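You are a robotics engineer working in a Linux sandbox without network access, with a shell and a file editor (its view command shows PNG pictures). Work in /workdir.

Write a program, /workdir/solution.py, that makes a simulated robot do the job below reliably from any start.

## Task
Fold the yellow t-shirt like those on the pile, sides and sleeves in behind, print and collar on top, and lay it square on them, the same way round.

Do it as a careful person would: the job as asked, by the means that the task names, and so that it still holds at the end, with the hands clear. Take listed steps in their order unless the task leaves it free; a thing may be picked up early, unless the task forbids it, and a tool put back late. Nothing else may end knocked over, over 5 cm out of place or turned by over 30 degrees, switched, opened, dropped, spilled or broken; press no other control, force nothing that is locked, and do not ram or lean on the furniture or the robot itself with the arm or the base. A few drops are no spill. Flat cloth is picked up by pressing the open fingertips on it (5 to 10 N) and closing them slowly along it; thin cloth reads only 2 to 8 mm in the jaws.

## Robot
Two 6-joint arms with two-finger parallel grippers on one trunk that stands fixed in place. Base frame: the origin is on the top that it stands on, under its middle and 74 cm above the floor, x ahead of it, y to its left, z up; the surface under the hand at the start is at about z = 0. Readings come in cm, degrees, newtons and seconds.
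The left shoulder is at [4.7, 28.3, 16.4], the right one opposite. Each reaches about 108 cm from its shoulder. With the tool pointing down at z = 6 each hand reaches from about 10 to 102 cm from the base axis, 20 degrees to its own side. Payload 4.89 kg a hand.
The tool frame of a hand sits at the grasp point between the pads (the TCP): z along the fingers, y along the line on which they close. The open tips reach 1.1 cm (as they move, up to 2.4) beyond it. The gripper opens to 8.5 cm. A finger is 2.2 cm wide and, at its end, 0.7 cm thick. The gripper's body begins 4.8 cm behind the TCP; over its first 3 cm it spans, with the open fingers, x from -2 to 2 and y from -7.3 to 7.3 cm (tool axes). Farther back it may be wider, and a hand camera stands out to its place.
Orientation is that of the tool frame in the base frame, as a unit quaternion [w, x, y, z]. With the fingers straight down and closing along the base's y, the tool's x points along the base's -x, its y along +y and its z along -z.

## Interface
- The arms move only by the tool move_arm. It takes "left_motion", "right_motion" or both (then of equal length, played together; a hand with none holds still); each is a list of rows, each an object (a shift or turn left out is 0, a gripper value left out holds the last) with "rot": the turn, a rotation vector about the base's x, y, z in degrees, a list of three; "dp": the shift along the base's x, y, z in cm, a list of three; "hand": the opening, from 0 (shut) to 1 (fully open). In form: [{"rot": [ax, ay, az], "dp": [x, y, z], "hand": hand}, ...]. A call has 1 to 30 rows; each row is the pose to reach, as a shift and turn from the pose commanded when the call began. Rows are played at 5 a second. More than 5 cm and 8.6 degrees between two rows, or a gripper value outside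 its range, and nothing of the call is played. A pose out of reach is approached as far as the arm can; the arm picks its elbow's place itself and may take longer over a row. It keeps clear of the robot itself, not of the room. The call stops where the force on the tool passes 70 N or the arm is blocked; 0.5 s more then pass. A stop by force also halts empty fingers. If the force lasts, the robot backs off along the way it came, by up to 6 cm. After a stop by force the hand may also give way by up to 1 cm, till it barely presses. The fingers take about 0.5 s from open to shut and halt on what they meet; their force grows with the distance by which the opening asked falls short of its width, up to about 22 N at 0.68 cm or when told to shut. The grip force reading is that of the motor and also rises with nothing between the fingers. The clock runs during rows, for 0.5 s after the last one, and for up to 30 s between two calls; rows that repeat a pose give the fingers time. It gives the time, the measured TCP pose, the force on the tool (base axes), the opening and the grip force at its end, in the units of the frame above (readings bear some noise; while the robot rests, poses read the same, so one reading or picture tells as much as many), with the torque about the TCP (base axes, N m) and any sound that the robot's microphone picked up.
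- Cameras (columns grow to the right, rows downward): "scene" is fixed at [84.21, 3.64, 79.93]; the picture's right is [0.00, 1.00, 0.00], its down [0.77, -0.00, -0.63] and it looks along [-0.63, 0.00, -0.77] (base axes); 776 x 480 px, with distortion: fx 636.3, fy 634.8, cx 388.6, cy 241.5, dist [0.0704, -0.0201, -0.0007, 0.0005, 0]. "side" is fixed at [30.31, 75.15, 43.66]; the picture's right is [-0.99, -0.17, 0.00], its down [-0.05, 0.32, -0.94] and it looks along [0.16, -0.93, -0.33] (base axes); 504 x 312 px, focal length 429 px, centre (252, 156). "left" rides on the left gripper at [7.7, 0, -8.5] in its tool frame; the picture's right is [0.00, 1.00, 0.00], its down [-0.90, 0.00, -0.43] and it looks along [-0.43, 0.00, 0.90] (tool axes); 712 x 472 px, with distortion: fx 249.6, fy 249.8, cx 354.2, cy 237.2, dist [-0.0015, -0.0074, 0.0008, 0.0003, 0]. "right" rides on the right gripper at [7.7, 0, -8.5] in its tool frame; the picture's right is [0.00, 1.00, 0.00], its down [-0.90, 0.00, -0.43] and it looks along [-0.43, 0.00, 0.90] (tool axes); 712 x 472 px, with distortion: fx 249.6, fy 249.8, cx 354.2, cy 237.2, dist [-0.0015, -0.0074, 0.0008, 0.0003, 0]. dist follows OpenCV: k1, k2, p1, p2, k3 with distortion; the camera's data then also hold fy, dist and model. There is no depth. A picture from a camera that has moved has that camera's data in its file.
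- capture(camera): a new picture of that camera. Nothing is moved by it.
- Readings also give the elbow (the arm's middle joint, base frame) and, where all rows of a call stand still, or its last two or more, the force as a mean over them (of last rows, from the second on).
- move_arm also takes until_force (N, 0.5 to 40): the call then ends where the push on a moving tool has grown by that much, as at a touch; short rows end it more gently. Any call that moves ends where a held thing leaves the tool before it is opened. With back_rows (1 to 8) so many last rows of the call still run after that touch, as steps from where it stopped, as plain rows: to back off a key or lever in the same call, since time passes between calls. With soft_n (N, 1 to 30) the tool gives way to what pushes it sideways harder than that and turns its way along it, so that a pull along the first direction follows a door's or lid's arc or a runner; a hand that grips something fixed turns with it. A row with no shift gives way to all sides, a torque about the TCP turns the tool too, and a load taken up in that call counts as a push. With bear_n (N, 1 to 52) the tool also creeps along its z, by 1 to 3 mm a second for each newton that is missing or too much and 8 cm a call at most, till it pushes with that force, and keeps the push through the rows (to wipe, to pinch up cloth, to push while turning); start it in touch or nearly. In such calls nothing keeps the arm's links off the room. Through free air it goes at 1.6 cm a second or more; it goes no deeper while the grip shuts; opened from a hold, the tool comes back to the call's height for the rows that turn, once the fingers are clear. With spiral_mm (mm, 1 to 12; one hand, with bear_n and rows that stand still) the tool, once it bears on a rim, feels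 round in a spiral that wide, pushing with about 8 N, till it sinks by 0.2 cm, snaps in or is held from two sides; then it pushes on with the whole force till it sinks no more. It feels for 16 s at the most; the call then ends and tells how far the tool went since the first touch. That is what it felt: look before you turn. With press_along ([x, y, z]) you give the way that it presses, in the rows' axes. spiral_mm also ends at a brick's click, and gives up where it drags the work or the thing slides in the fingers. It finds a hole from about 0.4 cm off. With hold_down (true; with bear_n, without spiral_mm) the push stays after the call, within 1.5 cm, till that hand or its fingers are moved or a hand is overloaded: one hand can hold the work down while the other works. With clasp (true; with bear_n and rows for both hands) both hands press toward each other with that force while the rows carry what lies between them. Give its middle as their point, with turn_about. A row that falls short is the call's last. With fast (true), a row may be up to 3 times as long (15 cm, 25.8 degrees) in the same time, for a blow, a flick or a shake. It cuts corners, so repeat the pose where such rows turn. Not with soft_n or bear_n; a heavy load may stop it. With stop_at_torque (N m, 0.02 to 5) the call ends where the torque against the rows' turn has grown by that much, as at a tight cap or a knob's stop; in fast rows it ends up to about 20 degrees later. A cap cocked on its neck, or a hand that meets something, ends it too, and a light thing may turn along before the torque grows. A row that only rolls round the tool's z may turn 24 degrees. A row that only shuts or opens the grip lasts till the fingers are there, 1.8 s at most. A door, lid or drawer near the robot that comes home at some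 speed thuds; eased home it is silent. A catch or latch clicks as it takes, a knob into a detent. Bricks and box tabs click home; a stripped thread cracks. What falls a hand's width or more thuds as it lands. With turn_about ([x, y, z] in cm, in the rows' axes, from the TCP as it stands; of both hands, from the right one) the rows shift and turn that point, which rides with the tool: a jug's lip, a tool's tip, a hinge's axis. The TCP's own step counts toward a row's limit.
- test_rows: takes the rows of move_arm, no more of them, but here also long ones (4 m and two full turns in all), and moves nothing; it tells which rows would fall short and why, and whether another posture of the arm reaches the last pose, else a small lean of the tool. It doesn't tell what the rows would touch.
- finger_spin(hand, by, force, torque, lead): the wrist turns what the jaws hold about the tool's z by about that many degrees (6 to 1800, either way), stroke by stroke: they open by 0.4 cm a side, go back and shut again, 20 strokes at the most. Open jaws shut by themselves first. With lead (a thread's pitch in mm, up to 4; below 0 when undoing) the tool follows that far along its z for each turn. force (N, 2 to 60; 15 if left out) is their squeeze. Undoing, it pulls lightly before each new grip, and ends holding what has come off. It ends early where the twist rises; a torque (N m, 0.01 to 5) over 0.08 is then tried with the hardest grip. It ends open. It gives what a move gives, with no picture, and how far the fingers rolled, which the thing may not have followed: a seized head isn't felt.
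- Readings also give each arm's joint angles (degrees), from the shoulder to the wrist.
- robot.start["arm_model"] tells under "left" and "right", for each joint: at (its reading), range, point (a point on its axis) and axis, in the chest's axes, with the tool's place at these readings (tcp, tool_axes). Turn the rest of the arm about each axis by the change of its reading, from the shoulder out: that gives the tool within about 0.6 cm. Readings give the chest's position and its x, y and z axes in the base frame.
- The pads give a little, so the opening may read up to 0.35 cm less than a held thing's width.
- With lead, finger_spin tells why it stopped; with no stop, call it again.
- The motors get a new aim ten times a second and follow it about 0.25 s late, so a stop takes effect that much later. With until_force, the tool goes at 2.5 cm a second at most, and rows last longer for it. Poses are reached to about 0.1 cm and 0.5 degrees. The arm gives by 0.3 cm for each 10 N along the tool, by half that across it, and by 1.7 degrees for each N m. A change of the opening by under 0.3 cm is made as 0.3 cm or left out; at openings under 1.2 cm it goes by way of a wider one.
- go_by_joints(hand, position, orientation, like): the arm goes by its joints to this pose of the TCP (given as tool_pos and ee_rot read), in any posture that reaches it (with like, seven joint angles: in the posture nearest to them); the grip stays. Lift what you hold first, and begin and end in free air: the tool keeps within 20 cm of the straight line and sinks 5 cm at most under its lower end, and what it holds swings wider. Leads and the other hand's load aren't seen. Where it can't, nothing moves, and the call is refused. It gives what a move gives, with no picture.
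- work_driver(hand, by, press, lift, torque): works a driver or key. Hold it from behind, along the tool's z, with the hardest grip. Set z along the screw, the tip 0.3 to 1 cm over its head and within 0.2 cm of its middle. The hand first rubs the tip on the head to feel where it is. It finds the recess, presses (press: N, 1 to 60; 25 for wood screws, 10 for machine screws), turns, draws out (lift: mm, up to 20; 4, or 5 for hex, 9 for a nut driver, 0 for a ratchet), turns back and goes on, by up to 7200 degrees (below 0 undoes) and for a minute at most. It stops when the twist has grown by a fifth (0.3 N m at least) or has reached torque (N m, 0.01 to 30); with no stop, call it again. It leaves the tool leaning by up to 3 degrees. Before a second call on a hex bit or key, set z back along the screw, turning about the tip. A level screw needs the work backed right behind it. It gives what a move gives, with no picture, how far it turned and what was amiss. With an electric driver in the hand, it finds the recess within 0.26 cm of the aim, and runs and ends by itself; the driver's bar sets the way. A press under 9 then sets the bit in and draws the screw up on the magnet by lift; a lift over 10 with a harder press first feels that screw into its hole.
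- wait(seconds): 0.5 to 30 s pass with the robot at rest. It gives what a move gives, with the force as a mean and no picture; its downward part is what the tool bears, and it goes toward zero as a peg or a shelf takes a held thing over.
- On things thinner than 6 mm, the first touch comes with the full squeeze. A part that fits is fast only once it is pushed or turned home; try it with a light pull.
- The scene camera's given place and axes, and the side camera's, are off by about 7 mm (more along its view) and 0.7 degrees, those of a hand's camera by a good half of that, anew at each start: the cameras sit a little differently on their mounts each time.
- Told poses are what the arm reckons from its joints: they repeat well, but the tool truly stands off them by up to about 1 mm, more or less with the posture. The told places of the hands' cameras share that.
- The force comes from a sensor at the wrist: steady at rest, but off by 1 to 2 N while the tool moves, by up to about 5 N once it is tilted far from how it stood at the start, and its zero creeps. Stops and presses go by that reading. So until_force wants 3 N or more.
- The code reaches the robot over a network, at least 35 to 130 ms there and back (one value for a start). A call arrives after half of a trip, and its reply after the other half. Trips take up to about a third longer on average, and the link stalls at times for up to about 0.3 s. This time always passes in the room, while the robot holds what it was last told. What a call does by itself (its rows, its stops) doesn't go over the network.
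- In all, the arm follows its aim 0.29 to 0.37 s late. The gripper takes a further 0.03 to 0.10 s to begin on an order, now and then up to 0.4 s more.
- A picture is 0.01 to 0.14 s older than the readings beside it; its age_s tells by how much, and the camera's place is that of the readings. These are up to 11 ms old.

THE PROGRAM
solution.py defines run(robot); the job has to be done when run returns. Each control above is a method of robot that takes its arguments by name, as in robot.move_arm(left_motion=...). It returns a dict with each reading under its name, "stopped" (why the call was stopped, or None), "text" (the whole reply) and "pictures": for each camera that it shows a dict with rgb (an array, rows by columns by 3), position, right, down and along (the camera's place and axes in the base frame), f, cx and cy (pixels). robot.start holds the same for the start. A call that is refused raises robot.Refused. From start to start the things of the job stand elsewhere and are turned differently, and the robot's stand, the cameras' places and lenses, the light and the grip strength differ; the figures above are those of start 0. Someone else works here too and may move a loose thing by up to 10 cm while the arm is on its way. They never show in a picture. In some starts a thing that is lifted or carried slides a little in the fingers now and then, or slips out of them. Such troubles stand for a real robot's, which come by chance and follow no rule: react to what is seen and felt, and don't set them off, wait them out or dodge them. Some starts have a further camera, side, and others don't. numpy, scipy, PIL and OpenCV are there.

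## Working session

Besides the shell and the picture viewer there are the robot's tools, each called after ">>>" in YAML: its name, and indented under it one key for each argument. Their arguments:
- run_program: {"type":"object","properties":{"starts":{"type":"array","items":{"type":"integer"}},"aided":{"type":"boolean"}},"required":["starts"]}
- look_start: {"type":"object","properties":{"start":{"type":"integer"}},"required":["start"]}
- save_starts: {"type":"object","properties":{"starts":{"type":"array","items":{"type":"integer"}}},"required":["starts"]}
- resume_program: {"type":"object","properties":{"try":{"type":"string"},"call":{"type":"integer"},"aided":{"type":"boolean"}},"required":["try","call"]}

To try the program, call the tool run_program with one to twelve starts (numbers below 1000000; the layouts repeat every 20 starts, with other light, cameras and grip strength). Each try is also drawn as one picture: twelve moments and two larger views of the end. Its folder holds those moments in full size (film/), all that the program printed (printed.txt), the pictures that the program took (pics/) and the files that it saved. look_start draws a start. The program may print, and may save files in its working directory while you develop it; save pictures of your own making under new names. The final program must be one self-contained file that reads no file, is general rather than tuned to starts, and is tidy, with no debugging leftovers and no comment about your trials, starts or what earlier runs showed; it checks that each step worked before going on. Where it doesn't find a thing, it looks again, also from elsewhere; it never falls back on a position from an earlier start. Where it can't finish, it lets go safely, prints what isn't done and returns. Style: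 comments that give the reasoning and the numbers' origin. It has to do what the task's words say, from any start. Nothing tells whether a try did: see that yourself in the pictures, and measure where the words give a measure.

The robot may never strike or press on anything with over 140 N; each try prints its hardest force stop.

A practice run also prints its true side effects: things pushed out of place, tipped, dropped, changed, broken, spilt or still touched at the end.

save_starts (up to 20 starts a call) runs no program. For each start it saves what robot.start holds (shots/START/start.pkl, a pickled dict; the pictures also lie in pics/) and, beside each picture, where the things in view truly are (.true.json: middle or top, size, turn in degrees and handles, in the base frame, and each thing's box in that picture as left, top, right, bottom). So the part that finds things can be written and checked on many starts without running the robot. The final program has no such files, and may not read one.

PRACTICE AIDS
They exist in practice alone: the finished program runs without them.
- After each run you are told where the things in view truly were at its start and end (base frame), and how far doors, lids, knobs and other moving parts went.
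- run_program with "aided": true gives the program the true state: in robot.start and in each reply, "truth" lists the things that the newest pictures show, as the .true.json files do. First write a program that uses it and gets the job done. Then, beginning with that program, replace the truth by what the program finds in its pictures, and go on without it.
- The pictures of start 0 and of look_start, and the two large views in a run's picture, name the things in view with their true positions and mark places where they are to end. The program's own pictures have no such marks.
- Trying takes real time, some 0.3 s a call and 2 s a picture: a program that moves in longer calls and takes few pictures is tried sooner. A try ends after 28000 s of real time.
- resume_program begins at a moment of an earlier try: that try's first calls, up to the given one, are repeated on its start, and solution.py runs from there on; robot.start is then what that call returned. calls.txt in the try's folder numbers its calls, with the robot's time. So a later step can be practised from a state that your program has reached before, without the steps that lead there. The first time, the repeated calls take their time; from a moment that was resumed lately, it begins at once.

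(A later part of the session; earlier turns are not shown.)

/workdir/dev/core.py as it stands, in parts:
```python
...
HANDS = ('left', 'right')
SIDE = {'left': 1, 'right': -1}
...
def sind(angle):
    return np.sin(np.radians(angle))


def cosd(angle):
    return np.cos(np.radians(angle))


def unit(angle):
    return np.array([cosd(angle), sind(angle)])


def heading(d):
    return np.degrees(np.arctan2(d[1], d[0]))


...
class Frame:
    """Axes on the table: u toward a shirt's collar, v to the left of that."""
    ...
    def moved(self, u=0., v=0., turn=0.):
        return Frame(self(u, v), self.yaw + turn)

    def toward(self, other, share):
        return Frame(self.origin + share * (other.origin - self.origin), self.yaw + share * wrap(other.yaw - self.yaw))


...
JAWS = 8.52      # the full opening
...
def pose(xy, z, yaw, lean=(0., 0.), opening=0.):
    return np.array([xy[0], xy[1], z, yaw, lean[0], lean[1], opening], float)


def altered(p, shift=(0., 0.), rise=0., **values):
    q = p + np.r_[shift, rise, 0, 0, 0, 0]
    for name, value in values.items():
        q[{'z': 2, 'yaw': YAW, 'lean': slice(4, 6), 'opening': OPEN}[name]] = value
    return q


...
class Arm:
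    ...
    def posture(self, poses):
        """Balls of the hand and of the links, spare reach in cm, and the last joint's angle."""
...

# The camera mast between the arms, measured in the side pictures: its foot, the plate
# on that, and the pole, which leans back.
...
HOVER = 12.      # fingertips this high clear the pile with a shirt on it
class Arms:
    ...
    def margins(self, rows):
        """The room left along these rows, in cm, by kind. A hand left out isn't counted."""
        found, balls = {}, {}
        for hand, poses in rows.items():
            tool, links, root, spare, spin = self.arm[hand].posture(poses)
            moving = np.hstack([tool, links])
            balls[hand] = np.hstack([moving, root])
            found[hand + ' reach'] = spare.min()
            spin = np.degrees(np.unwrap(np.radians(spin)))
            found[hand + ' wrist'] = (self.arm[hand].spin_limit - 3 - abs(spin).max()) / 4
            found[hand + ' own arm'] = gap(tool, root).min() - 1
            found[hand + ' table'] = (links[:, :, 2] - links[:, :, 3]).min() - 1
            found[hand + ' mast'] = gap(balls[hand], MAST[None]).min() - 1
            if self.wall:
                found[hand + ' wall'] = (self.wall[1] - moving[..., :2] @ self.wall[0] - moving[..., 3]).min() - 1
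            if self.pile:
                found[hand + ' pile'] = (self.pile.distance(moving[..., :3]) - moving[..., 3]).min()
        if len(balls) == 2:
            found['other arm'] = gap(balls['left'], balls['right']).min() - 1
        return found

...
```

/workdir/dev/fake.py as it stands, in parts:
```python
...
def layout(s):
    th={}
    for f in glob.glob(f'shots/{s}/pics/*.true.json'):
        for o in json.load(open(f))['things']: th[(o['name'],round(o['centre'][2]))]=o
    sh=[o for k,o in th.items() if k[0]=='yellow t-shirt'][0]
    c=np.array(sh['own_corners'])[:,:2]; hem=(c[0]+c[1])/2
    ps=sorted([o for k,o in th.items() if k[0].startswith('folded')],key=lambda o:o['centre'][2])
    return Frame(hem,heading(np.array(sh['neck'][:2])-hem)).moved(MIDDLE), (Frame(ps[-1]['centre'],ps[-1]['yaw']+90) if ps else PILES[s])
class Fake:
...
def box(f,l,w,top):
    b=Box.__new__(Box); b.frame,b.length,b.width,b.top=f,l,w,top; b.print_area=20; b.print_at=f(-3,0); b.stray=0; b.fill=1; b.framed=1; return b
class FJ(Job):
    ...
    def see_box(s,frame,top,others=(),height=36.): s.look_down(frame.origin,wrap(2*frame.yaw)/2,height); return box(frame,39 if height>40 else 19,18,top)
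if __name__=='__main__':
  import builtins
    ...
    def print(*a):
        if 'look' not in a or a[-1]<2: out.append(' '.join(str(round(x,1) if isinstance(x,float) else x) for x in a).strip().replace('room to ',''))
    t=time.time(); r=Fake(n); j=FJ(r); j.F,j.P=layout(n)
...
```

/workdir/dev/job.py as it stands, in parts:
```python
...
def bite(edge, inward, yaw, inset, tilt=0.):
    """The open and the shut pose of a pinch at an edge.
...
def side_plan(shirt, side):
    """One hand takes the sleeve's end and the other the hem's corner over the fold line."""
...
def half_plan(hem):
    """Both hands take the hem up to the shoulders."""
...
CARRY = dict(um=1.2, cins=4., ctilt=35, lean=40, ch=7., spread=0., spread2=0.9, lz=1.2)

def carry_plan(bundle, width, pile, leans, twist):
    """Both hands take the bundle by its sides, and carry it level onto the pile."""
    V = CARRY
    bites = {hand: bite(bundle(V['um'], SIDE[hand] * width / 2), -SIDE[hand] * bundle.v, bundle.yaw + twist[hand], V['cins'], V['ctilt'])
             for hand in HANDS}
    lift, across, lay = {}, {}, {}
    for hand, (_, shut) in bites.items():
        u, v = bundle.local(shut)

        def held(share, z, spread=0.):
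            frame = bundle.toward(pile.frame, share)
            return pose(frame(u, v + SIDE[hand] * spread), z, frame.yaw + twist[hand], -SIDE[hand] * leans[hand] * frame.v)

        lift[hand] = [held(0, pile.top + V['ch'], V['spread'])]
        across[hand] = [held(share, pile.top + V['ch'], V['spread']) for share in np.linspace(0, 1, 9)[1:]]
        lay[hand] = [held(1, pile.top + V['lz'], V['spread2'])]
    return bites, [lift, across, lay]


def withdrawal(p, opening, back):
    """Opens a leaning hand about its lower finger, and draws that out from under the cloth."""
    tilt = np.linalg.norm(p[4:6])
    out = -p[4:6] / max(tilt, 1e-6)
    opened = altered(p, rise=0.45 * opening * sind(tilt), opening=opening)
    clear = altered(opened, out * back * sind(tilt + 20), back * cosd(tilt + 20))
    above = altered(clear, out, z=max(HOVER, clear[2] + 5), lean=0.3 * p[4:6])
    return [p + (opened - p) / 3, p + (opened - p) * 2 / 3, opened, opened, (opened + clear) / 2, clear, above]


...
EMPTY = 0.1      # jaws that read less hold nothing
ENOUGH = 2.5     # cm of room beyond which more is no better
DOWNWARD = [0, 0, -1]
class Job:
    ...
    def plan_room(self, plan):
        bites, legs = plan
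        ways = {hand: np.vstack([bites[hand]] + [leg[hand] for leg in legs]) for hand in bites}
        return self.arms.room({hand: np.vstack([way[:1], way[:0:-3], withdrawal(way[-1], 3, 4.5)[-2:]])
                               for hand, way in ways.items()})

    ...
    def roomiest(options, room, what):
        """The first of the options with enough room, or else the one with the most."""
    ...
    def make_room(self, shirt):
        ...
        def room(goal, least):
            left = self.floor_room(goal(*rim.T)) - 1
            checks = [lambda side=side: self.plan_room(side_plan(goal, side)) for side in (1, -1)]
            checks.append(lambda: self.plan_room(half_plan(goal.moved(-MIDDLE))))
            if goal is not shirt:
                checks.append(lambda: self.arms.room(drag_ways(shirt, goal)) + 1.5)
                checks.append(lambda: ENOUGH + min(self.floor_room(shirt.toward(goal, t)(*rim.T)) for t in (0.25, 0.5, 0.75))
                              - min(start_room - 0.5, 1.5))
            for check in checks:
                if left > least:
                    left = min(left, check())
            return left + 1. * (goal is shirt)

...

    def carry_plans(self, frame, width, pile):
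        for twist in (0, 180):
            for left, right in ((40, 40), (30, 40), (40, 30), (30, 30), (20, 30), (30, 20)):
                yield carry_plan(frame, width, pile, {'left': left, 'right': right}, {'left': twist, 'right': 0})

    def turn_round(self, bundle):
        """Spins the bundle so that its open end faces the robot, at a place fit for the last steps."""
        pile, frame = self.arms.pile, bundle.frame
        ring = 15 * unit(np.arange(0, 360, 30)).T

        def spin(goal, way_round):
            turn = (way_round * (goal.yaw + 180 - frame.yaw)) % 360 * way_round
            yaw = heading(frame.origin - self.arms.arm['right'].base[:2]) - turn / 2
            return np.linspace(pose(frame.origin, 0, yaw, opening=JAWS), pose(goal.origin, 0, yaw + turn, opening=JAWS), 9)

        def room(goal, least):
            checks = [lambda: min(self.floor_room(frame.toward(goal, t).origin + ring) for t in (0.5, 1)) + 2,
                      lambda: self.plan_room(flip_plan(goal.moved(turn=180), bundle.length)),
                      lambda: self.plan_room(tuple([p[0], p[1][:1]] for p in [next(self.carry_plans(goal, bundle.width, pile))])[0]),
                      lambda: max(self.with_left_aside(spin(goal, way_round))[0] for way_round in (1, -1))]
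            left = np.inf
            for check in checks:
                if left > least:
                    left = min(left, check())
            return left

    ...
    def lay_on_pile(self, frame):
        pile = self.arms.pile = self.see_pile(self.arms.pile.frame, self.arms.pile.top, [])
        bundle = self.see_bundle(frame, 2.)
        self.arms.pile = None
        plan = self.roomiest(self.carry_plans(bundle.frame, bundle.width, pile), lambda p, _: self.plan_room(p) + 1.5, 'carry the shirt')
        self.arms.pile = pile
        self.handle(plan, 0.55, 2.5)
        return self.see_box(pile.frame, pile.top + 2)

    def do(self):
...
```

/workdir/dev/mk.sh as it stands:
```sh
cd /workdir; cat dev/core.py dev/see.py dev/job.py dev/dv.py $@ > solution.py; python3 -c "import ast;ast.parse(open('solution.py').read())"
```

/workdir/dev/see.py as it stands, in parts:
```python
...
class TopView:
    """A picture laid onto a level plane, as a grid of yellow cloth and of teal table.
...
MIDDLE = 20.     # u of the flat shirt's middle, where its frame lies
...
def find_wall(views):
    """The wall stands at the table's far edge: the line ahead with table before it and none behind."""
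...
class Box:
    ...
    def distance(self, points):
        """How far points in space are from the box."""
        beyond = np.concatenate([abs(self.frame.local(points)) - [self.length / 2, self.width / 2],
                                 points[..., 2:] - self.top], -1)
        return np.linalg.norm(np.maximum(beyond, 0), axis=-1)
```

```bash
cd /workdir; sed -i "s/if 'look' not in a or a\[-1\]<2:/if 'look' not in str(a) or a[-1]<2:/" dev/fake.py
cat > dev/fk.sh <<'E'
cd /workdir; export OMP_NUM_THREADS=1 OPENBLAS_NUM_THREADS=1; (python3 dev/fake.py 0 1 2 3 4 5 7 8 9 10 > /tmp/a.txt 2>&1 &  python3 dev/fake.py 6 11 12 13 14 15 16 17 18 19 > /tmp/b.txt 2>&1; wait); cat /tmp/a.txt /tmp/b.txt
E
sh dev/fk.sh
```

```text
0 [39.1  5.6] 12 | fold 2.4 | goal [39.1  5.6] 12.4 | turn the shirt over 2.4 | goal [42. 12.] 20.0 | spin the shirt 2.5 | flip room 2.4 | carry the shirt 6.1 | rows 685 cpu 16
1 [36.8 14.2] 1 | fold 1.4 | goal [42.8 11.2] -15.3 | turn the shirt over 2.4 | goal [42. 12.] 20.0 | spin the shirt 2.5 | flip room 2.4 | carry the shirt 6.2 | rows 741 cpu 19
2 [46.8 -4.6] 9 | fold 1.4 | goal [43.8  4.4] 9.4 | turn the shirt over 2.4 | goal [45.  0.] 20.0 | spin the shirt 2.5 | flip room 2.4 | carry the shirt 8.8 | rows 739 cpu 18
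3 [32.8 -5.9] 2 | fold 0.8 | goal [35.8  9.1] 26.5 | turn the shirt over 2.4 | goal [36.  0.] 0.0 | spin the shirt 2.5 | flip room 2.4 | carry the shirt 1.5 | rows 769 cpu 20
4 [24.9  7.2] -53 |  | rows 33 cpu 6
5 [43.9 11.2] -2 | fold 1.5 | goal [43.9 11.2] -1.9 | turn the shirt over 2.4 | goal [42. 12.] 20.0 | spin the shirt 2.5 | flip room 2.4 | carry the shirt 2.6 | rows 708 cpu 22
7 [38.  11.8] 1 | fold 1.4 | goal [41.   2.8] 9.1 | turn the shirt over 2.4 | goal [45.  0.] 20.0 | spin the shirt 2.5 | flip room 2.4 | carry the shirt 8.8 | rows 727 cpu 18
8 [37.8  1.9] 8 | fold 2.0 | goal [37.8  1.9] 8.4 | turn the shirt over 2.4 | goal [45.  0.] 20.0 | spin the shirt 2.5 | flip room 2.4 | carry the shirt 2.3 | rows 693 cpu 18
9 [31.5 -5.4] 8 | fold 0.6 | goal [34.5 12.6] 31.8 | turn the shirt over 2.4 | goal [36.  0.] 0.0 | spin the shirt 2.5 | flip room 2.4 | carry the shirt 2.8 | rows 769 cpu 23
10 [41.6  3.7] 20 | fold 2.4 | goal [41.6  3.7] 20.2 | turn the shirt over 2.4 | goal [45.  0.] 20.0 | spin the shirt 2.5 | flip room 2.4 | carry the shirt 5.5 | rows 689 cpu 22
6 [28.7  4.1] -68 | TROUBLE no room to fold | rows 87 cpu 7
11 [30.  -2.7] -8 | fold 1.4 | goal [39.   0.3] 0.2 | turn the shirt over 2.4 | goal [42.  0.] 0.0 | spin the shirt 2.5 | flip room 2.4 | carry the shirt 8.8 | rows 732 cpu 18
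12 [40.2  9.5] -15 | fold 1.4 | goal [43.2  9.5] -7.4 | turn the shirt over 2.4 | goal [45.  0.] 20.0 | spin the shirt 2.5 | flip room 2.4 | TROUBLE no room to carry the shirt | rows 628 cpu 15
13 [32.1 -3.2] -7 | fold 1.4 | goal [38.1 -3.2] 1.4 | turn the shirt over 2.4 | goal [39.  0.] 0.0 | spin the shirt 2.5 | flip room 2.4 | carry the shirt 2.5 | rows 771 cpu 20
14 [30.6 -8.4] 7 | fold 1.4 | goal [39.6 -2.4] 6.8 | turn the shirt over 2.4 | goal [42.  0.] 0.0 | spin the shirt 2.5 | flip room 2.4 | carry the shirt -0.4 | rows 769 cpu 21
15 [35.7 -1.4] 1 | fold 1.4 | goal [38.7  1.6] -7.3 | turn the shirt over 2.4 | goal [45.  0.] 20.0 | spin the shirt 2.5 | flip room 2.4 | carry the shirt 8.8 | rows 735 cpu 21
16 [34.9 -6.6] -2 | fold 1.4 | goal [40.9 -6.6] 13.8 | turn the shirt over 2.4 | goal [45.  0.] 20.0 | spin the shirt 2.5 | flip room 2.4 | carry the shirt 2.6 | rows 769 cpu 21
17 [35.8  1.5] -12 | fold 1.4 | goal [38.8 -1.5] 3.6 | turn the shirt over 2.4 | goal [45.  0.] 20.0 | spin the shirt 2.5 | flip room 2.4 | carry the shirt 3.4 | rows 755 cpu 21
18 [38.8 -4. ] -23 | fold 2.4 | goal [38.8 -4. ] -23.2 | turn the shirt over 2.4 | goal [42.  0.] 0.0 | spin the shirt 2.5 | flip room 2.4 | carry the shirt 1.4 | rows 728 cpu 21
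19 [43.2 -3.5] -9 | fold 2.4 | goal [43.2 -3.5] -9.0 | turn the shirt over 2.4 | goal [45.  0.] 20.0 | spin the shirt 2.5 | flip room 2.4 | carry the shirt 8.8 | rows 693 cpu 22
```

```bash
cd /workdir; cat > dev/t10.py <<'E'
src=open('dev/fake.py').read(); exec(src[:src.index("if __name__")])
for n in (12,14,18,3,8,9,6,4):
    j=FJ(Fake(n)); F,P=layout(n); print(n,P.origin,P.yaw)
    for tl,tr in ((0,0),(0,180),(180,0),(180,180)):
        o=[]
        for l,r in ((40,40),(30,40),(40,30),(30,30),(20,30),(30,20),(20,20)):
            b,legs=carry_plan(P,18,box(P,20,18,4.1),{'left':l,'right':r},{'left':tl,'right':tr})
            m=j.arms.margins({h:np.vstack([legs[0][h],legs[2][h],withdrawal(legs[2][h][0],3,4.5)[-2:]]) for h in HANDS}); k=min(m,key=m.get); o.append(f'{m[k]:5.1f} {k:14s}')
        print('  ',tl,tr,*o)
E
python3 dev/t10.py
```

```text
12 [ 27.3 -23.9] -27.0
   0 0  -8.5 other arm       -8.2 right own arm   -8.5 right mast      -8.5 right mast      -8.5 right mast      -8.1 right own arm   -8.1 right own arm 
   0 180  -8.5 other arm       -8.2 right own arm   -8.5 right mast      -8.5 right mast      -8.5 right mast      -7.7 right mast      -7.7 right mast    
   180 0  -8.2 right own arm   -8.2 right own arm   -8.5 right mast      -8.5 right mast      -8.5 right mast      -8.1 right own arm   -8.1 right own arm 
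   180 180  -8.2 right own arm   -8.2 right own arm   -8.5 right mast      -8.5 right mast      -8.5 right mast      -7.7 right mast      -7.7 right mast    
14 [ 30. -48.] 10.0
   0 0  -6.4 other arm       -6.7 other arm       -6.3 other arm       -6.7 other arm       -5.5 other arm       -6.7 other arm       -5.2 other arm     
   0 180  -6.4 other arm       -6.7 other arm       -6.3 other arm       -6.7 other arm       -5.5 other arm       -6.7 other arm       -5.2 other arm     
   180 0  -3.2 other arm       -3.0 other arm       -3.1 other arm       -2.8 other arm       -1.9 other arm       -2.5 other arm       -1.6 other arm     
   180 180  -3.2 other arm       -3.0 other arm       -3.1 other arm       -2.8 other arm       -1.9 other arm       -2.5 other arm       -1.6 other arm     
18 [ 32.9 -52.3] 16.0
   0 0  -5.4 other arm       -3.2 other arm       -5.1 other arm       -2.9 other arm       -1.0 other arm       -2.5 other arm       -0.8 other arm     
   0 180  -5.4 other arm       -3.2 other arm       -5.1 other arm       -2.9 other arm       -1.0 other arm       -2.5 other arm       -0.8 other arm     
   180 0  -2.2 other arm       -0.7 other arm       -2.0 other arm       -0.4 other arm       -1.0 other arm       -0.1 other arm       -0.8 other arm     
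   180 180  -2.2 other arm       -0.7 other arm       -2.0 other arm       -0.4 other arm       -1.0 other arm       -0.1 other arm       -0.8 other arm     
3 [ 33.2 -44.9] 27.0
   0 0  -7.3 other arm       -5.1 other arm       -7.0 other arm       -4.8 other arm       -2.4 other arm       -4.4 other arm       -1.9 other arm     
   0 180  -7.3 other arm       -5.1 other arm       -7.0 other arm       -4.8 other arm       -2.4 other arm       -4.4 other arm       -1.9 other arm     
   180 0  -3.0 other arm       -1.9 other arm       -2.8 other arm       -1.6 other arm        0.0 other arm       -1.3 other arm        0.6 other arm     
   180 180  -3.0 other arm       -1.9 other arm       -2.8 other arm       -1.6 other arm        0.0 other arm       -1.3 other arm        0.6 other arm     
8 [ 27.9 -30. ] 36.0
   0 0  -3.2 other arm       -4.3 other arm       -3.3 other arm       -4.3 other arm       -4.8 other arm       -4.1 other arm       -4.3 other arm     
   0 180  -3.2 other arm       -4.3 other arm       -3.3 other arm       -4.3 other arm       -4.8 other arm       -4.1 other arm       -4.3 other arm     
   180 0   0.8 other arm        0.0 other arm        0.8 other arm        0.1 other arm       -0.2 other arm        0.4 other arm        0.3 other arm     
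   180 180   0.8 other arm        0.0 other arm        0.8 other arm        0.1 other arm       -0.2 other arm        0.4 other arm        0.3 other arm     
9 [ 34.7 -49.1] 19.0
   0 0  -4.7 other arm       -2.9 other arm       -4.4 other arm       -2.6 other arm       -0.3 other arm       -2.1 other arm        0.2 other arm     
   0 180  -4.7 other arm       -2.9 other arm       -4.4 other arm       -2.6 other arm       -0.3 other arm       -2.1 other arm        0.2 other arm     
   180 0  -0.6 other arm        0.5 other arm       -0.4 other arm        0.8 other arm        1.3 other arm        1.2 other arm        1.5 other arm     
   180 180  -0.6 other arm        0.5 other arm       -0.4 other arm        0.8 other arm        1.3 other arm        1.2 other arm        1.5 other arm     
6 [-10. -20.] -60.0
   0 0   1.1 left mast        0.4 left mast        0.2 right wrist      0.2 right wrist     -1.5 left mast       -0.8 right wrist     -1.5 left mast     
   0 180   1.1 left mast        0.4 left mast        1.1 left mast        0.4 left mast       -1.5 left mast        0.4 left mast       -1.5 left mast     
   180 0  -0.3 left wrist       0.4 left mast       -0.3 left wrist       0.2 right wrist     -1.5 left mast       -0.8 right wrist     -1.5 left mast     
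   180 180  -0.3 left wrist       0.4 left mast       -0.3 left wrist       0.4 left mast       -1.5 left mast        0.4 left mast       -1.5 left mast     
4 [-16.   -7.4] -20.0
   0 0  -2.0 left mast       -2.2 left mast       -2.0 left mast       -2.2 left mast       -2.4 left mast       -2.2 left mast       -2.4 left mast     
   0 180  -2.0 left mast       -2.2 left mast       -2.0 left mast       -2.2 left mast       -2.4 left mast       -2.2 left mast       -2.4 left mast     
   180 0  -3.6 left mast       -4.4 left mast       -3.6 left mast       -4.4 left mast       -5.1 left mast       -4.4 left mast       -5.1 left mast     
   180 180  -3.6 left mast       -4.4 left mast       -3.6 left mast       -4.4 left mast       -5.1 left mast       -4.4 left mast       -5.1 left mast     
```

```bash
cd /workdir; cat > dev/t10.py <<'E'
src=open('dev/fake.py').read(); exec(src[:src.index("if __name__")])
def who(j,ps):
    B={}
    for h in HANDS:
        t,l,r,sp,spin=j.arms.arm[h].posture(ps[h][None]); B[h]=np.hstack([t,l,r])[0]
        print('    ',h,ps[h],'wrist',l[0,-1,:3],'elbow',l[0,3,:3],'spare',sp,'spin',spin)
    a,b=B['left'],B['right']; d=np.linalg.norm(a[:,None,:3]-b[None,:,:3],axis=-1)-a[:,None,3]-b[None,:,3]; i,k=np.unravel_index(d.argmin(),d.shape); print('    pair',i,k,a[i],b[k],d.min().round(1))
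    m=j.arms.margins({h:ps[h][None] for h in HANDS}); print('    ',{k:round(v,1) for k,v in m.items() if v<2})
for n in (12,3,8):
    j=FJ(Fake(n)); F,P=layout(n); print(n,P.origin,P.yaw)
    b,legs=carry_plan(P,18,box(P,20,18,4.1),{'left':40,'right':40},{'left':0,'right':0})
    who(j,{h:legs[2][h][0] for h in HANDS}); who(j,{h:withdrawal(legs[2][h][0],3,4.5)[-1] for h in HANDS})
A=j.arms.arm['left']; print(A.__dict__, j.arms.arm['right'].__dict__)
E
python3 dev/t10.py
```

```text
12 [ 27.3 -23.9] -27.0
     left [ 31.1 -19.    5.3 -27.  -18.2 -35.6   0. ] wrist [38.9 -3.8 25.7] elbow [21.1 29.  53.9] spare [31.5] spin [17.5]
     right [ 25.6 -29.9   5.3 -27.   18.2  35.6   0. ] wrist [ 17.8 -45.1  25.7] elbow [16.8 -1.  13.8] spare [-3.1] spin [80.6]
    pair 6 55 [27.5 -9.1 13.9  2.3] [28.8 -9.6 14.1  5.4] -6.3
     {'right reach': -3.1, 'right own arm': -8.2, 'other arm': -7.3}
     left [ 33.4 -14.6  13.4 -27.   -5.4 -10.7   3. ] wrist [35.9 -9.7 39.4] elbow [15.1 32.2 56.7] spare [27.6] spin [20.5]
     right [ 23.4 -34.2  13.4 -27.    5.4  10.7   3. ] wrist [ 20.9 -39.2  39.4] elbow [-19.3 -10.4  29.3] spare [-0.2] spin [24.8]
    pair 17 13 [ 32.3 -16.8  23.5   2.1] [ 24.4 -32.1  23.5   2.1] 13.1
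     {'right reach': -0.2, 'right own arm': -2.4, 'right mast': -6.1}
3 [ 33.2 -44.9] 27.0
     left [ 31.5 -38.9   5.3  27.   18.2 -35.6   0. ] wrist [ 23.7 -23.7  25.7] elbow [19.6 14.7 46.1] spare [21.6] spin [90.4]
     right [ 37.  -49.8   5.3  27.  -18.2  35.6   0. ] wrist [ 44.8 -65.   25.7] elbow [ 10.3 -46.8  58.4] spare [24.6] spin [78.3]
    pair 6 47 [ 21.4 -36.   13.9   2.3] [ 17.3 -31.8  16.4   6.2] -2.2
     {'other arm': -3.2}
     left [ 29.3 -34.6  13.4  27.    5.4 -10.7   3. ] wrist [ 26.8 -29.6  39.4] elbow [17.8 18.4 49.7] spare [13.8] spin [90.5]
     right [ 39.3 -54.2  13.4  27.   -5.4  10.7   3. ] wrist [ 41.8 -59.1  39.4] elbow [  0.4 -36.4  58.2] spare [23.2] spin [72.6]
    pair 6 49 [ 21.4 -36.   24.4   2.3] [ 15.1 -31.6  21.6   5.4] 0.4
     {'other arm': -0.6}
8 [ 27.9 -30. ] 36.0
     left [ 25.3 -24.4   5.3  36.   23.5 -32.4   0. ] wrist [ 15.2 -10.5  25.7] elbow [15.4 21.3 52.3] spare [30.] spin [98.9]
     right [ 32.5 -34.2   5.3  36.  -23.5  32.4   0. ] wrist [ 42.5 -48.1  25.7] elbow [  4.5 -41.1  58.9] spare [16.7] spin [71.7]
    pair 6 47 [ 14.8 -23.1  13.9   2.3] [ 13.7 -28.9  16.4   6.2] -2.0
     {'other arm': -3.0}
     left [ 22.4 -20.4  13.4  36.    7.1  -9.7   3. ] wrist [ 19.2 -15.9  39.4] elbow [12.  29.5 56.6] spare [28.2] spin [100.]
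     right [ 35.3 -38.2  13.4  36.   -7.1   9.7   3. ] wrist [ 38.6 -42.7  39.4] elbow [ -9.  -34.8  55.5] spare [17.2] spin [62.]
    pair 6 49 [ 14.8 -23.   24.4   2.3] [ 10.  -28.6  21.3   5.4] 0.3
     {'other arm': -0.7}
{'base': array([ 6. , 42. , 16.4]), 'shoulder_out': -13.798730080743509, 'wrist_out': -13.36181192610513, 'upper': 42.50296852240651, 'fore': 39.19649601686355, 'link': 10.000499987500621, 'tool': 24.21, 'spin_limit': 175.0} {'base': array([  6. , -42. ,  16.4]), 'shoulder_out': 13.799191374258235, 'wrist_out': 13.379762761544665, 'upper': 42.50690593938897, 'fore': 39.192431667351286, 'link': 10.016007188495829, 'tool': 24.200000000000003, 'spin_limit': 175.0}
```

```bash
cd /workdir; cat > dev/t10.py <<'E'
src=open('dev/fake.py').read(); exec(src[:src.index("if __name__")])
def end(P,h,lin,lfore,tw,du=0):
    p=pose(P(1.2+du,SIDE[h]*6),5.3,P.yaw+tw,-SIDE[h]*lin*P.v-lfore*P.u)
    w=withdrawal(p,3,4.5); top=altered(w[-1],lean=p[4:6])
    return np.array([altered(p,z=11),p,w[-2],top])
def flip(P,h,lt,ls):
    return np.array([pose(P(-10+17*sind(a)-2,SIDE[h]*7),5.3+14*cosd(a),P.yaw-SIDE[h]*90,-lt*a/90*P.u-SIDE[h]*ls*P.v) for a in (0,30,60,90)]+[pose(P(10,SIDE[h]*7),12,P.yaw-SIDE[h]*90,-lt*0.3*P.u-SIDE[h]*ls*P.v,3)])
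for n in range(20):
    j=FJ(Fake(n)); F,P=layout(n)
    if n in (4,6): j.arms.wall=(unit(-45),53 if n==4 else 58)
    opts=sorted(itertools.product((40,30,20,10),(40,30,20,10),(0,12,-12,24,-24),(0,12,-12,24,-24),(0,180),(0,180)),key=lambda o:(40-o[0])**2+(40-o[1])**2+o[2]**2+o[3]**2+(o[4]+o[5])/10)
    best=(-99,)
    for o in opts:
        m=j.arms.margins({'left':end(P,'left',o[0],o[2],o[4]),'right':end(P,'right',o[1],o[3],o[5])}); k=min(m,key=m.get)
        if m[k]>best[0]: best=(round(m[k],1),k,o)
        if m[k]>1.5: break
    b2=(-99,)
    for o in sorted(itertools.product((40,30,20,10),(40,30,20),(0,12,24),(0,-12,12)),key=lambda o:(40-o[0])**2+(40-o[1])**2+o[2]**2+o[3]**2):
        m=j.arms.margins({'left':flip(P,'left',o[0],o[2]),'right':flip(P,'right',o[1],o[3])}); k=min(m,key=m.get)
        if m[k]>b2[0]: b2=(round(m[k],1),k,o)
        if m[k]>1.5: break
    print(n,P.origin,P.yaw,'flat',best,'flip',b2)
E
python3 dev/t10.py
```

```text
0 [ 42.8 -33.2] -28.0 flat (5.6, 'right own arm', (40, 40, 0, 0, 0, 0)) flip (2.5, 'left reach', (20, 40, 24, 0))
1 [ 46.  -28.3] -6.0 flat (10.0, 'other arm', (40, 40, 0, 0, 0, 0)) flip (5.0, 'other arm', (30, 40, 12, 0))
2 [ 43.8 -39.1] -17.0 flat (10.0, 'other arm', (40, 40, 0, 0, 0, 0)) flip (2.0, 'left reach', (20, 40, 24, 0))
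3 [ 33.2 -44.9] 27.0 flat (1.6, 'other arm', (30, 40, 12, 0, 180, 0)) flip (-11.6, 'right wrist', (10, 20, 24, 12))
4 [-16.   -7.4] -20.0 flat (-0.2, 'left mast', (10, 10, -24, -24, 180, 180)) flip (-3.7, 'left mast', (30, 40, 0, 0))
5 [ 28.3 -36.3] 12.0 flat (1.6, 'other arm', (40, 40, 0, 0, 180, 0)) flip (-15.3, 'right wrist', (10, 20, 24, 12))
6 [-10. -20.] -60.0 flat (4.1, 'left mast', (40, 40, 12, 0, 0, 0)) flip (-7.4, 'right wall', (40, 20, 0, -12))
7 [ 36.2 -30.7] -4.0 flat (7.4, 'right own arm', (40, 40, 0, 0, 0, 0)) flip (2.4, 'other arm', (40, 40, 0, 0))
8 [ 27.9 -30. ] 36.0 flat (2.9, 'other arm', (40, 40, 12, 0, 180, 0)) flip (-14.6, 'right wrist', (10, 20, 24, 12))
9 [ 34.7 -49.1] 19.0 flat (2.8, 'other arm', (40, 40, 12, 0, 180, 0)) flip (-11.8, 'right wrist', (10, 20, 24, 12))
10 [ 51.5 -39.5] -20.0 flat (9.2, 'left reach', (40, 40, 0, 0, 0, 0)) flip (-3.2, 'left reach', (10, 40, 24, 0))
11 [ 39.1 -39. ] -9.0 flat (9.0, 'other arm', (40, 40, 0, 0, 0, 0)) flip (2.1, 'other arm', (20, 40, 12, -12))
12 [ 27.3 -23.9] -27.0 flat (1.7, 'right own arm', (40, 10, 0, 24, 0, 0)) flip (2.4, 'other arm', (40, 40, 0, 0))
13 [ 34.9 -45. ] 7.0 flat (3.5, 'other arm', (40, 40, 0, 0, 180, 0)) flip (-3.0, 'other arm', (10, 20, 24, -12))
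14 [ 30. -48.] 10.0 flat (1.6, 'other arm', (40, 40, 24, 0, 180, 0)) flip (-12.4, 'right wrist', (40, 20, 0, 12))
15 [ 49.  -37.8] -12.0 flat (10.0, 'other arm', (40, 40, 0, 0, 0, 0)) flip (1.5, 'left reach', (20, 40, 24, 0))
16 [ 35.9 -46.1] 29.0 flat (2.5, 'other arm', (40, 40, 12, 0, 180, 0)) flip (-11.3, 'right wrist', (40, 20, 0, 12))
17 [ 33.7 -37.9] 24.0 flat (1.9, 'other arm', (40, 40, 0, 0, 180, 0)) flip (-3.9, 'right mast', (10, 20, 24, -12))
18 [ 32.9 -52.3] 16.0 flat (2.5, 'other arm', (30, 40, 12, 0, 180, 0)) flip (-11.2, 'right wrist', (10, 20, 24, 12))
19 [ 51.  -43.9] 29.0 flat (10.0, 'other arm', (40, 40, 0, 0, 0, 0)) flip (3.4, 'right wrist', (40, 40, 24, 0))
```

```bash
cd /workdir; python3 - <<'E'
s=open('dev/job.py').read()
a=s.index("def carry_plan("); b=s.index("def withdrawal")
s=s[:a]+'''def holding(frame, z, width, grip):
    """Both hands at the sides of a bundle. A grip gives each one's lean inward, lean backward and twist."""
    return {hand: pose(frame(CARRY['um'], SIDE[hand] * (width / 2 - CARRY['cins'] + 0.2)), z, frame.yaw + twist,
                       -SIDE[hand] * inward * frame.v - back * frame.u) for hand, (inward, back, twist) in grip.items()}


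def carry_plan(bundle, width, pile, grip):
    """Both hands take the bundle by its sides, and carry it level onto the pile."""
    V = CARRY
    bites = {hand: bite(bundle(V['um'], SIDE[hand] * width / 2), -SIDE[hand] * bundle.v, bundle.yaw + grip[hand][2], V['cins'], V['ctilt'])
             for hand in HANDS}
    stops = [holding(bundle.toward(pile.frame, t), pile.top + V['ch'], width + 2 * V['spread'],
                     {hand: (V['lean'] + t * (inward - V['lean']), t * back, twist) for hand, (inward, back, twist) in grip.items()})
             for t in np.linspace(0, 1, 9)]
    stops.append(holding(bundle.toward(pile.frame, 1), pile.top + V['lz'], width + 2 * V['spread2'], grip))
    return bites, [{hand: [stop[hand] for stop in leg] for hand in HANDS} for leg in (stops[:1], stops[1:-1], stops[-1:])]


'''+s[b:]
s=s.replace("above = altered(clear, out, z=max(HOVER, clear[2] + 5), lean=0.3 * p[4:6])","above = altered(clear, out, z=max(HOVER, clear[2] + 5))")
s=s.replace("checks.append(lambda: self.plan_room(half_plan(goal.moved(-MIDDLE))))","checks.append(lambda: self.plan_room(half_plan(goal.moved(-MIDDLE))) + 1)")
s=s.replace("ENOUGH = 2.5 ","ENOUGH = 2. ")
a=s.index("    def carry_plans("); b=s.index("    def turn_round")
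s=s[:a]+'''    def grips(self, pile):
        """The ways to hold a bundle that leave room to lay it on the pile, the most natural first."""
        each = sorted(itertools.product((40, 30, 20, 10), (0, 12, -12, 24, -24), (0, 180)),
                      key=lambda g: (40 - g[0]) ** 2 + g[1] ** 2 + g[2] / 10)
        for left, right in sorted(itertools.product(range(len(each)), repeat=2), key=sum):
            grip = {'left': each[left], 'right': each[right]}
            laid = holding(pile.frame, pile.top + CARRY['lz'], pile.width + 2, grip)
            room = self.arms.room({hand: [p, altered(p, rise=6), withdrawal(p, 3, 4.5)[-1]] for hand, p in laid.items()})
            if room > 0:
                yield grip, room

'''+s[b:]
s=s.replace('''        ring = 15 * unit(np.arange(0, 360, 30)).T
''','''        ring = 15 * unit(np.arange(0, 360, 30)).T
        grip = self.roomiest(self.grips(pile), lambda found, _: found[1] + 0.5, 'lay the shirt on the pile')[0]
        print('   grip', grip)
''')
s=s.replace("lambda: self.plan_room(tuple([p[0], p[1][:1]] for p in [next(self.carry_plans(goal, bundle.width, pile))])[0]),","lambda: self.plan_room(carry_plan(goal, bundle.width, pile, grip)) + 0.5,")
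s=s.replace('''        self.arms.pile = None
        plan = self.roomiest(self.carry_plans(bundle.frame, bundle.width, pile), lambda p, _: self.plan_room(p) + 1.5, 'carry the shirt')
        self.arms.pile = pile
''','''        plan = self.roomiest((carry_plan(bundle.frame, bundle.width, pile, grip) for grip, _ in self.grips(pile)),
                             lambda p, _: self.plan_room(p) + 1, 'carry the shirt')
''')
open('dev/job.py','w').write(s)
s=open('dev/core.py').read()
s=s.replace("found[hand + ' pile'] = (self.pile.distance(moving[..., :3]) - moving[..., 3]).min()","""beside = moving[poses[:, 2] < self.pile.top]      # fingertips above it may touch it
                found[hand + ' pile'] = np.min(self.pile.distance(beside[..., :3]) - beside[..., 3], initial=99)""")
open('dev/core.py','w').write(s)
E
sh dev/fk.sh
```

```text
0 [39.1  5.6] 12 | fold 3.4 | goal [39.1  5.6] 12.4 | lay the shirt on the pile 6.9 | grip {'left': (40, 0, 0), 'right': (40, 0, 0)} | turn the shirt over 2.0 | goal [48.  9.] -40.0 | spin the shirt 2.0 | flip room 2.1 | carry the shirt 6.5 | rows 691 cpu 1
1 [36.8 14.2] 1 | fold 2.2 | goal [42.8  8.2] 16.7 | lay the shirt on the pile 10.9 | grip {'left': (40, 0, 0), 'right': (40, 0, 0)} | turn the shirt over 2.0 | goal [45. 12.] -10.0 | spin the shirt 2.0 | flip room 2.4 | carry the shirt 8.3 | rows 736 cpu 2
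2 [46.8 -4.6] 9 | fold 2.4 | goal [43.8 -4.6] 9.4 | lay the shirt on the pile 10.9 | grip {'left': (40, 0, 0), 'right': (40, 0, 0)} | turn the shirt over 2.0 | goal [45. -3.] -20.0 | spin the shirt 2.0 | flip room 2.4 | carry the shirt 8.3 | rows 739 cpu 1
3 [32.8 -5.9] 2 | fold 0.8 | goal [35.8  9.1] 26.5 | lay the shirt on the pile 2.2 | grip {'left': (30, 12, 180), 'right': (30, 0, 0)} | turn the shirt over 2.0 | goal [36.  3.] 20.0 | spin the shirt 2.0 | flip room 2.0 | carry the shirt 2.4 | rows 767 cpu 10
4 [24.9  7.2] -53 |  | rows 33 cpu 5
5 [43.9 11.2] -2 | fold 2.4 | goal [43.9  8.2] -9.9 | lay the shirt on the pile 2.3 | grip {'left': (40, 0, 180), 'right': (40, 0, 0)} | turn the shirt over 2.0 | goal [45.  3.] 10.0 | spin the shirt 2.0 | flip room 2.4 | carry the shirt 2.8 | rows 765 cpu 2
7 [38.  11.8] 1 | fold 2.4 | goal [41.   5.8] 9.1 | lay the shirt on the pile 8.0 | grip {'left': (40, 0, 0), 'right': (40, 0, 0)} | turn the shirt over 2.0 | goal [45.  6.] 0.0 | spin the shirt 2.0 | flip room 2.4 | carry the shirt 8.3 | rows 724 cpu 1
8 [37.8  1.9] 8 | fold 2.4 | goal [40.8  1.9] 0.4 | lay the shirt on the pile 3.5 | grip {'left': (40, 12, 180), 'right': (40, 0, 0)} | turn the shirt over 2.0 | goal [45.  0.] 30.0 | spin the shirt 2.0 | flip room 2.4 | carry the shirt 2.0 | rows 751 cpu 1
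9 [31.5 -5.4] 8 | fold 0.6 | goal [34.5 12.6] 31.8 | lay the shirt on the pile 3.4 | grip {'left': (40, 12, 180), 'right': (40, 0, 0)} | turn the shirt over 2.0 | goal [33.  3.] 10.0 | spin the shirt 2.0 | flip room 2.4 | carry the shirt 3.7 | rows 770 cpu 13
10 [41.6  3.7] 20 | fold 3.4 | goal [41.6  3.7] 20.2 | lay the shirt on the pile 9.7 | grip {'left': (40, 0, 0), 'right': (40, 0, 0)} | turn the shirt over 2.0 | goal [45.  6.] -30.0 | spin the shirt 2.0 | flip room 2.4 | carry the shirt 8.3 | rows 693 cpu 1
6 [28.7  4.1] -68 | TROUBLE no room to fold | rows 87 cpu 9
11 [30.  -2.7] -8 | fold 2.2 | goal [39.  -2.7] 0.2 | lay the shirt on the pile 9.6 | grip {'left': (40, 0, 0), 'right': (40, 0, 0)} | turn the shirt over 2.0 | goal [39. -3.] -10.0 | spin the shirt 2.0 | flip room 2.4 | carry the shirt 8.3 | rows 737 cpu 2
12 [40.2  9.5] -15 | fold 2.3 | goal [43.2  9.5] -15.4 | lay the shirt on the pile 2.0 | grip {'left': (40, 0, 0), 'right': (10, 24, 0)} | turn the shirt over 2.0 | goal [48.  6.] -40.0 | spin the shirt 2.0 | flip room 2.4 | carry the shirt 2.6 | rows 740 cpu 4
13 [32.1 -3.2] -7 | fold 2.1 | goal [38.1 -6.2] -22.6 | lay the shirt on the pile 4.0 | grip {'left': (40, 0, 180), 'right': (40, 0, 0)} | turn the shirt over 2.0 | goal [39. -9.] 10.0 | spin the shirt 2.0 | flip room 2.1 | carry the shirt 4.5 | rows 771 cpu 3
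14 [30.6 -8.4] 7 | fold 2.1 | goal [39.6 -2.4] 6.8 | lay the shirt on the pile 2.0 | grip {'left': (20, 12, 180), 'right': (40, 12, 0)} | turn the shirt over 2.0 | goal [39.  0.] 10.0 | spin the shirt 2.0 | flip room 2.4 | carry the shirt 2.1 | rows 769 cpu 3
15 [35.7 -1.4] 1 | fold 2.1 | goal [38.7 -1.4] 8.7 | lay the shirt on the pile 10.9 | grip {'left': (40, 0, 0), 'right': (40, 0, 0)} | turn the shirt over 2.0 | goal [45.  0.] -10.0 | spin the shirt 2.0 | flip room 2.4 | carry the shirt 8.3 | rows 735 cpu 1
16 [34.9 -6.6] -2 | fold 2.4 | goal [40.9 -3.6] -2.2 | lay the shirt on the pile 3.5 | grip {'left': (40, 12, 180), 'right': (40, 0, 0)} | turn the shirt over 2.0 | goal [48. -6.] 40.0 | spin the shirt 2.0 | flip room 2.4 | carry the shirt 3.5 | rows 769 cpu 1
17 [35.8  1.5] -12 | fold 2.1 | goal [38.8  1.5] -4.4 | lay the shirt on the pile 2.4 | grip {'left': (40, 0, 180), 'right': (40, 0, 0)} | turn the shirt over 2.0 | goal [45.  0.] 20.0 | spin the shirt 2.0 | flip room 2.4 | carry the shirt 2.9 | rows 758 cpu 1
18 [38.8 -4. ] -23 | fold 2.8 | goal [38.8 -4. ] -23.2 | lay the shirt on the pile 2.1 | grip {'left': (40, 12, 180), 'right': (30, 0, 0)} | turn the shirt over 1.7 | goal [42. -9.] 30.0 | spin the shirt 2.0 | flip room 1.9 | carry the shirt 2.0 | rows 725 cpu 13
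19 [43.2 -3.5] -9 | fold 3.4 | goal [43.2 -3.5] -9.0 | lay the shirt on the pile 10.9 | grip {'left': (40, 0, 0), 'right': (40, 0, 0)} | turn the shirt over 2.0 | goal [48. -6.] 40.0 | spin the shirt 2.0 | flip room 2.4 | carry the shirt 8.3 | rows 690 cpu 1
```

```bash
cd /workdir; cat > dev/t10.py <<'E'
src=open('dev/fake.py').read(); exec(src[:src.index("if __name__")])
for n in range(20):
    j=FJ(Fake(n)); F,P=layout(n); o=[]
    if n in (4,6): j.arms.wall=(unit(-45),53 if n==4 else 58)
    for L,R,y in (((9,10),(-11,-9),-45),((9,10),(-11,-9),135),((-11,9),(9,-10),45),((0,10),(0,-10),90),((0,10),(0,-10),0),((-11,0),(9,0),0)):
        m=j.arms.margins({'left':pose(F(*L),0,F.yaw+y,opening=JAWS)[None],'right':pose(F(*R),0,F.yaw+y,opening=JAWS)[None]}); k=min(m,key=m.get); o.append(f'{m[k]:5.1f} {k:14s}')
    print(n,*o)
E
python3 dev/t10.py; python3 - <<'E'
import os; os.chdir('/workdir')
src=open('dev/fake.py').read(); exec(src[:src.index("if __name__")])
j=FJ(Fake(4)); j.F,j.P=layout(4)
try: j.do()
except Exception: traceback.print_exc()
E
```

```text
0  11.9 other arm        2.3 left wrist      11.5 left mast        3.7 other arm        4.3 other arm        0.9 other arm     
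1  10.8 right mast       7.5 left wrist       3.2 left reach       3.7 other arm        4.3 other arm        3.7 other arm     
2  11.9 other arm        1.1 left wrist      11.9 other arm        3.7 other arm        4.3 other arm       -0.5 other arm     
3   6.9 right reach      0.7 left wrist       5.0 left mast        3.7 other arm        4.3 other arm        1.4 other arm     
4   1.1 right wrist     -0.6 right mast       4.1 left reach       0.2 right mast       1.5 right mast       3.7 other arm     
5  11.9 other arm        7.4 left wrist      10.2 left reach       3.7 other arm        4.3 other arm        3.6 other arm     
6  -1.4 right wrist      2.6 right mast       5.3 right mast       1.3 right mast       3.3 right mast       3.7 other arm     
7  11.8 right mast       6.7 left wrist       5.6 left reach       3.7 other arm        4.3 other arm        3.7 other arm     
8  10.9 right mast       2.0 left wrist       9.7 left mast        3.7 other arm        4.3 other arm        1.2 other arm     
9   6.2 right reach     -0.7 left wrist       4.0 left mast        3.7 other arm        4.3 other arm        0.8 other arm     
10  11.9 other arm        0.1 left wrist      11.9 other arm        3.7 other arm        4.3 other arm       -0.5 other arm     
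11   2.6 right mast       3.5 left wrist       3.1 left mast        3.7 other arm        4.3 other arm       -0.0 left mast     
12  10.8 other arm        9.6 left wrist       8.9 left reach       3.7 other arm        4.3 other arm        3.7 other arm     
13   4.9 right mast       3.4 left wrist       4.8 left mast        3.7 other arm        4.3 other arm        2.1 left mast     
14   3.5 right reach     -1.3 left wrist       3.4 left mast        3.7 other arm        4.3 other arm        0.5 other arm     
15   8.6 right mast       2.7 left wrist       7.7 left mast        3.7 other arm        4.3 other arm        2.1 other arm     
16   7.7 right reach      2.0 left wrist       7.2 left mast        3.7 other arm        4.3 other arm        1.7 other arm     
17   7.4 right mast       6.4 left wrist      11.1 left mast        3.7 other arm        4.3 other arm        3.7 other arm     
18  10.7 right mast       7.8 left wrist      11.9 other arm        3.7 other arm        4.3 other arm        3.7 other arm     
19  11.9 other arm        5.2 left wrist      11.9 other arm        3.7 other arm        4.3 other arm        2.6 other arm     
   wall (array([ 0.7, -0.7]), 52.89158723275364)
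   room to look 3.0
   room to look 3.0Traceback (most recent call last):
  File "<stdin>", line 4, in <module>
  File "<string>", line 447, in do
  File "<string>", line 217, in calibrate
  File "<string>", line 35, in see_shirt
  File "<string>", line 181, in look_down
  File "<string>", line 319, in travel
  File "<string>", line 311, in plan_travel
Trouble: no free way for the arms
```

```bash
cd /workdir; cat > dev/t10.py <<'E'
src=open('dev/fake.py').read(); exec(src[:src.index("if __name__")])
def pr(j,plan):
    bites,legs=plan
    ways = {hand: np.vstack([bites[hand]] + [leg[hand] for leg in legs]) for hand in bites}
    m=j.arms.margins({hand: np.vstack([way[:1], way[:0:-3], withdrawal(way[-1], 3, 4.5)[-2:]]) for hand, way in ways.items()}); k=min(m,key=m.get); return f'{m[k]:5.1f} {k:14s}'
if __name__=='__main__':
  for n in range(20):
    j=FJ(Fake(n)); F,P=layout(n); st=j.robot.start['pictures']
    j.arms.wall=find_wall([TopView(st[hand], (30, 0), 80, 0., 0.8) for hand in HANDS]); G=Frame((40,0),0)
    print(n,heading(j.arms.wall[0]),round(j.arms.wall[1]),pr(j,side_plan(G,1)),pr(j,side_plan(G,-1)),pr(j,half_plan(G.moved(-20))))
E
python3 dev/t10.py
```

```text
0 0.0 83   3.2 right mast       3.2 left mast        1.4 other arm     
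1 0.0 84   3.2 right mast       3.2 left mast        1.4 other arm     
2 -1.0 83   3.2 right mast       3.2 left mast        1.4 other arm     
3 0.0 73   3.2 right mast       3.2 left mast       -3.5 left wall     
4 -45.0 53  -0.2 left wall       -7.9 right wall     -15.9 right wall    
5 -1.0 83   3.2 right mast       3.2 left mast        1.4 other arm     
6 -45.0 58   3.2 right mast      -2.8 right wall     -10.8 right wall    
7 0.0 84   3.2 right mast       3.2 left mast        1.4 other arm     
8 0.0 83   3.2 right mast       3.2 left mast        1.4 other arm     
9 1.0 73   3.2 right mast       3.2 left mast       -3.8 left wall     
10 0.0 82   3.2 right mast       3.2 left mast        1.4 other arm     
11 0.0 78   3.2 right mast       3.2 left mast        1.3 left wall     
12 0.0 83   3.2 right mast       3.2 left mast        1.4 other arm     
13 0.0 77   3.2 right mast       3.2 left mast        0.5 left wall     
14 0.0 78   3.2 right mast       3.2 left mast        1.3 left wall     
15 0.0 83   3.2 right mast       3.2 left mast        1.4 other arm     
16 0.0 83   3.2 right mast       3.2 left mast        1.4 other arm     
17 0.0 83   3.2 right mast       3.2 left mast        1.4 other arm     
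18 0.0 78   3.2 right mast       3.2 left mast        1.3 left wall     
19 0.0 83   3.2 right mast       3.2 left mast        1.4 other arm     
```

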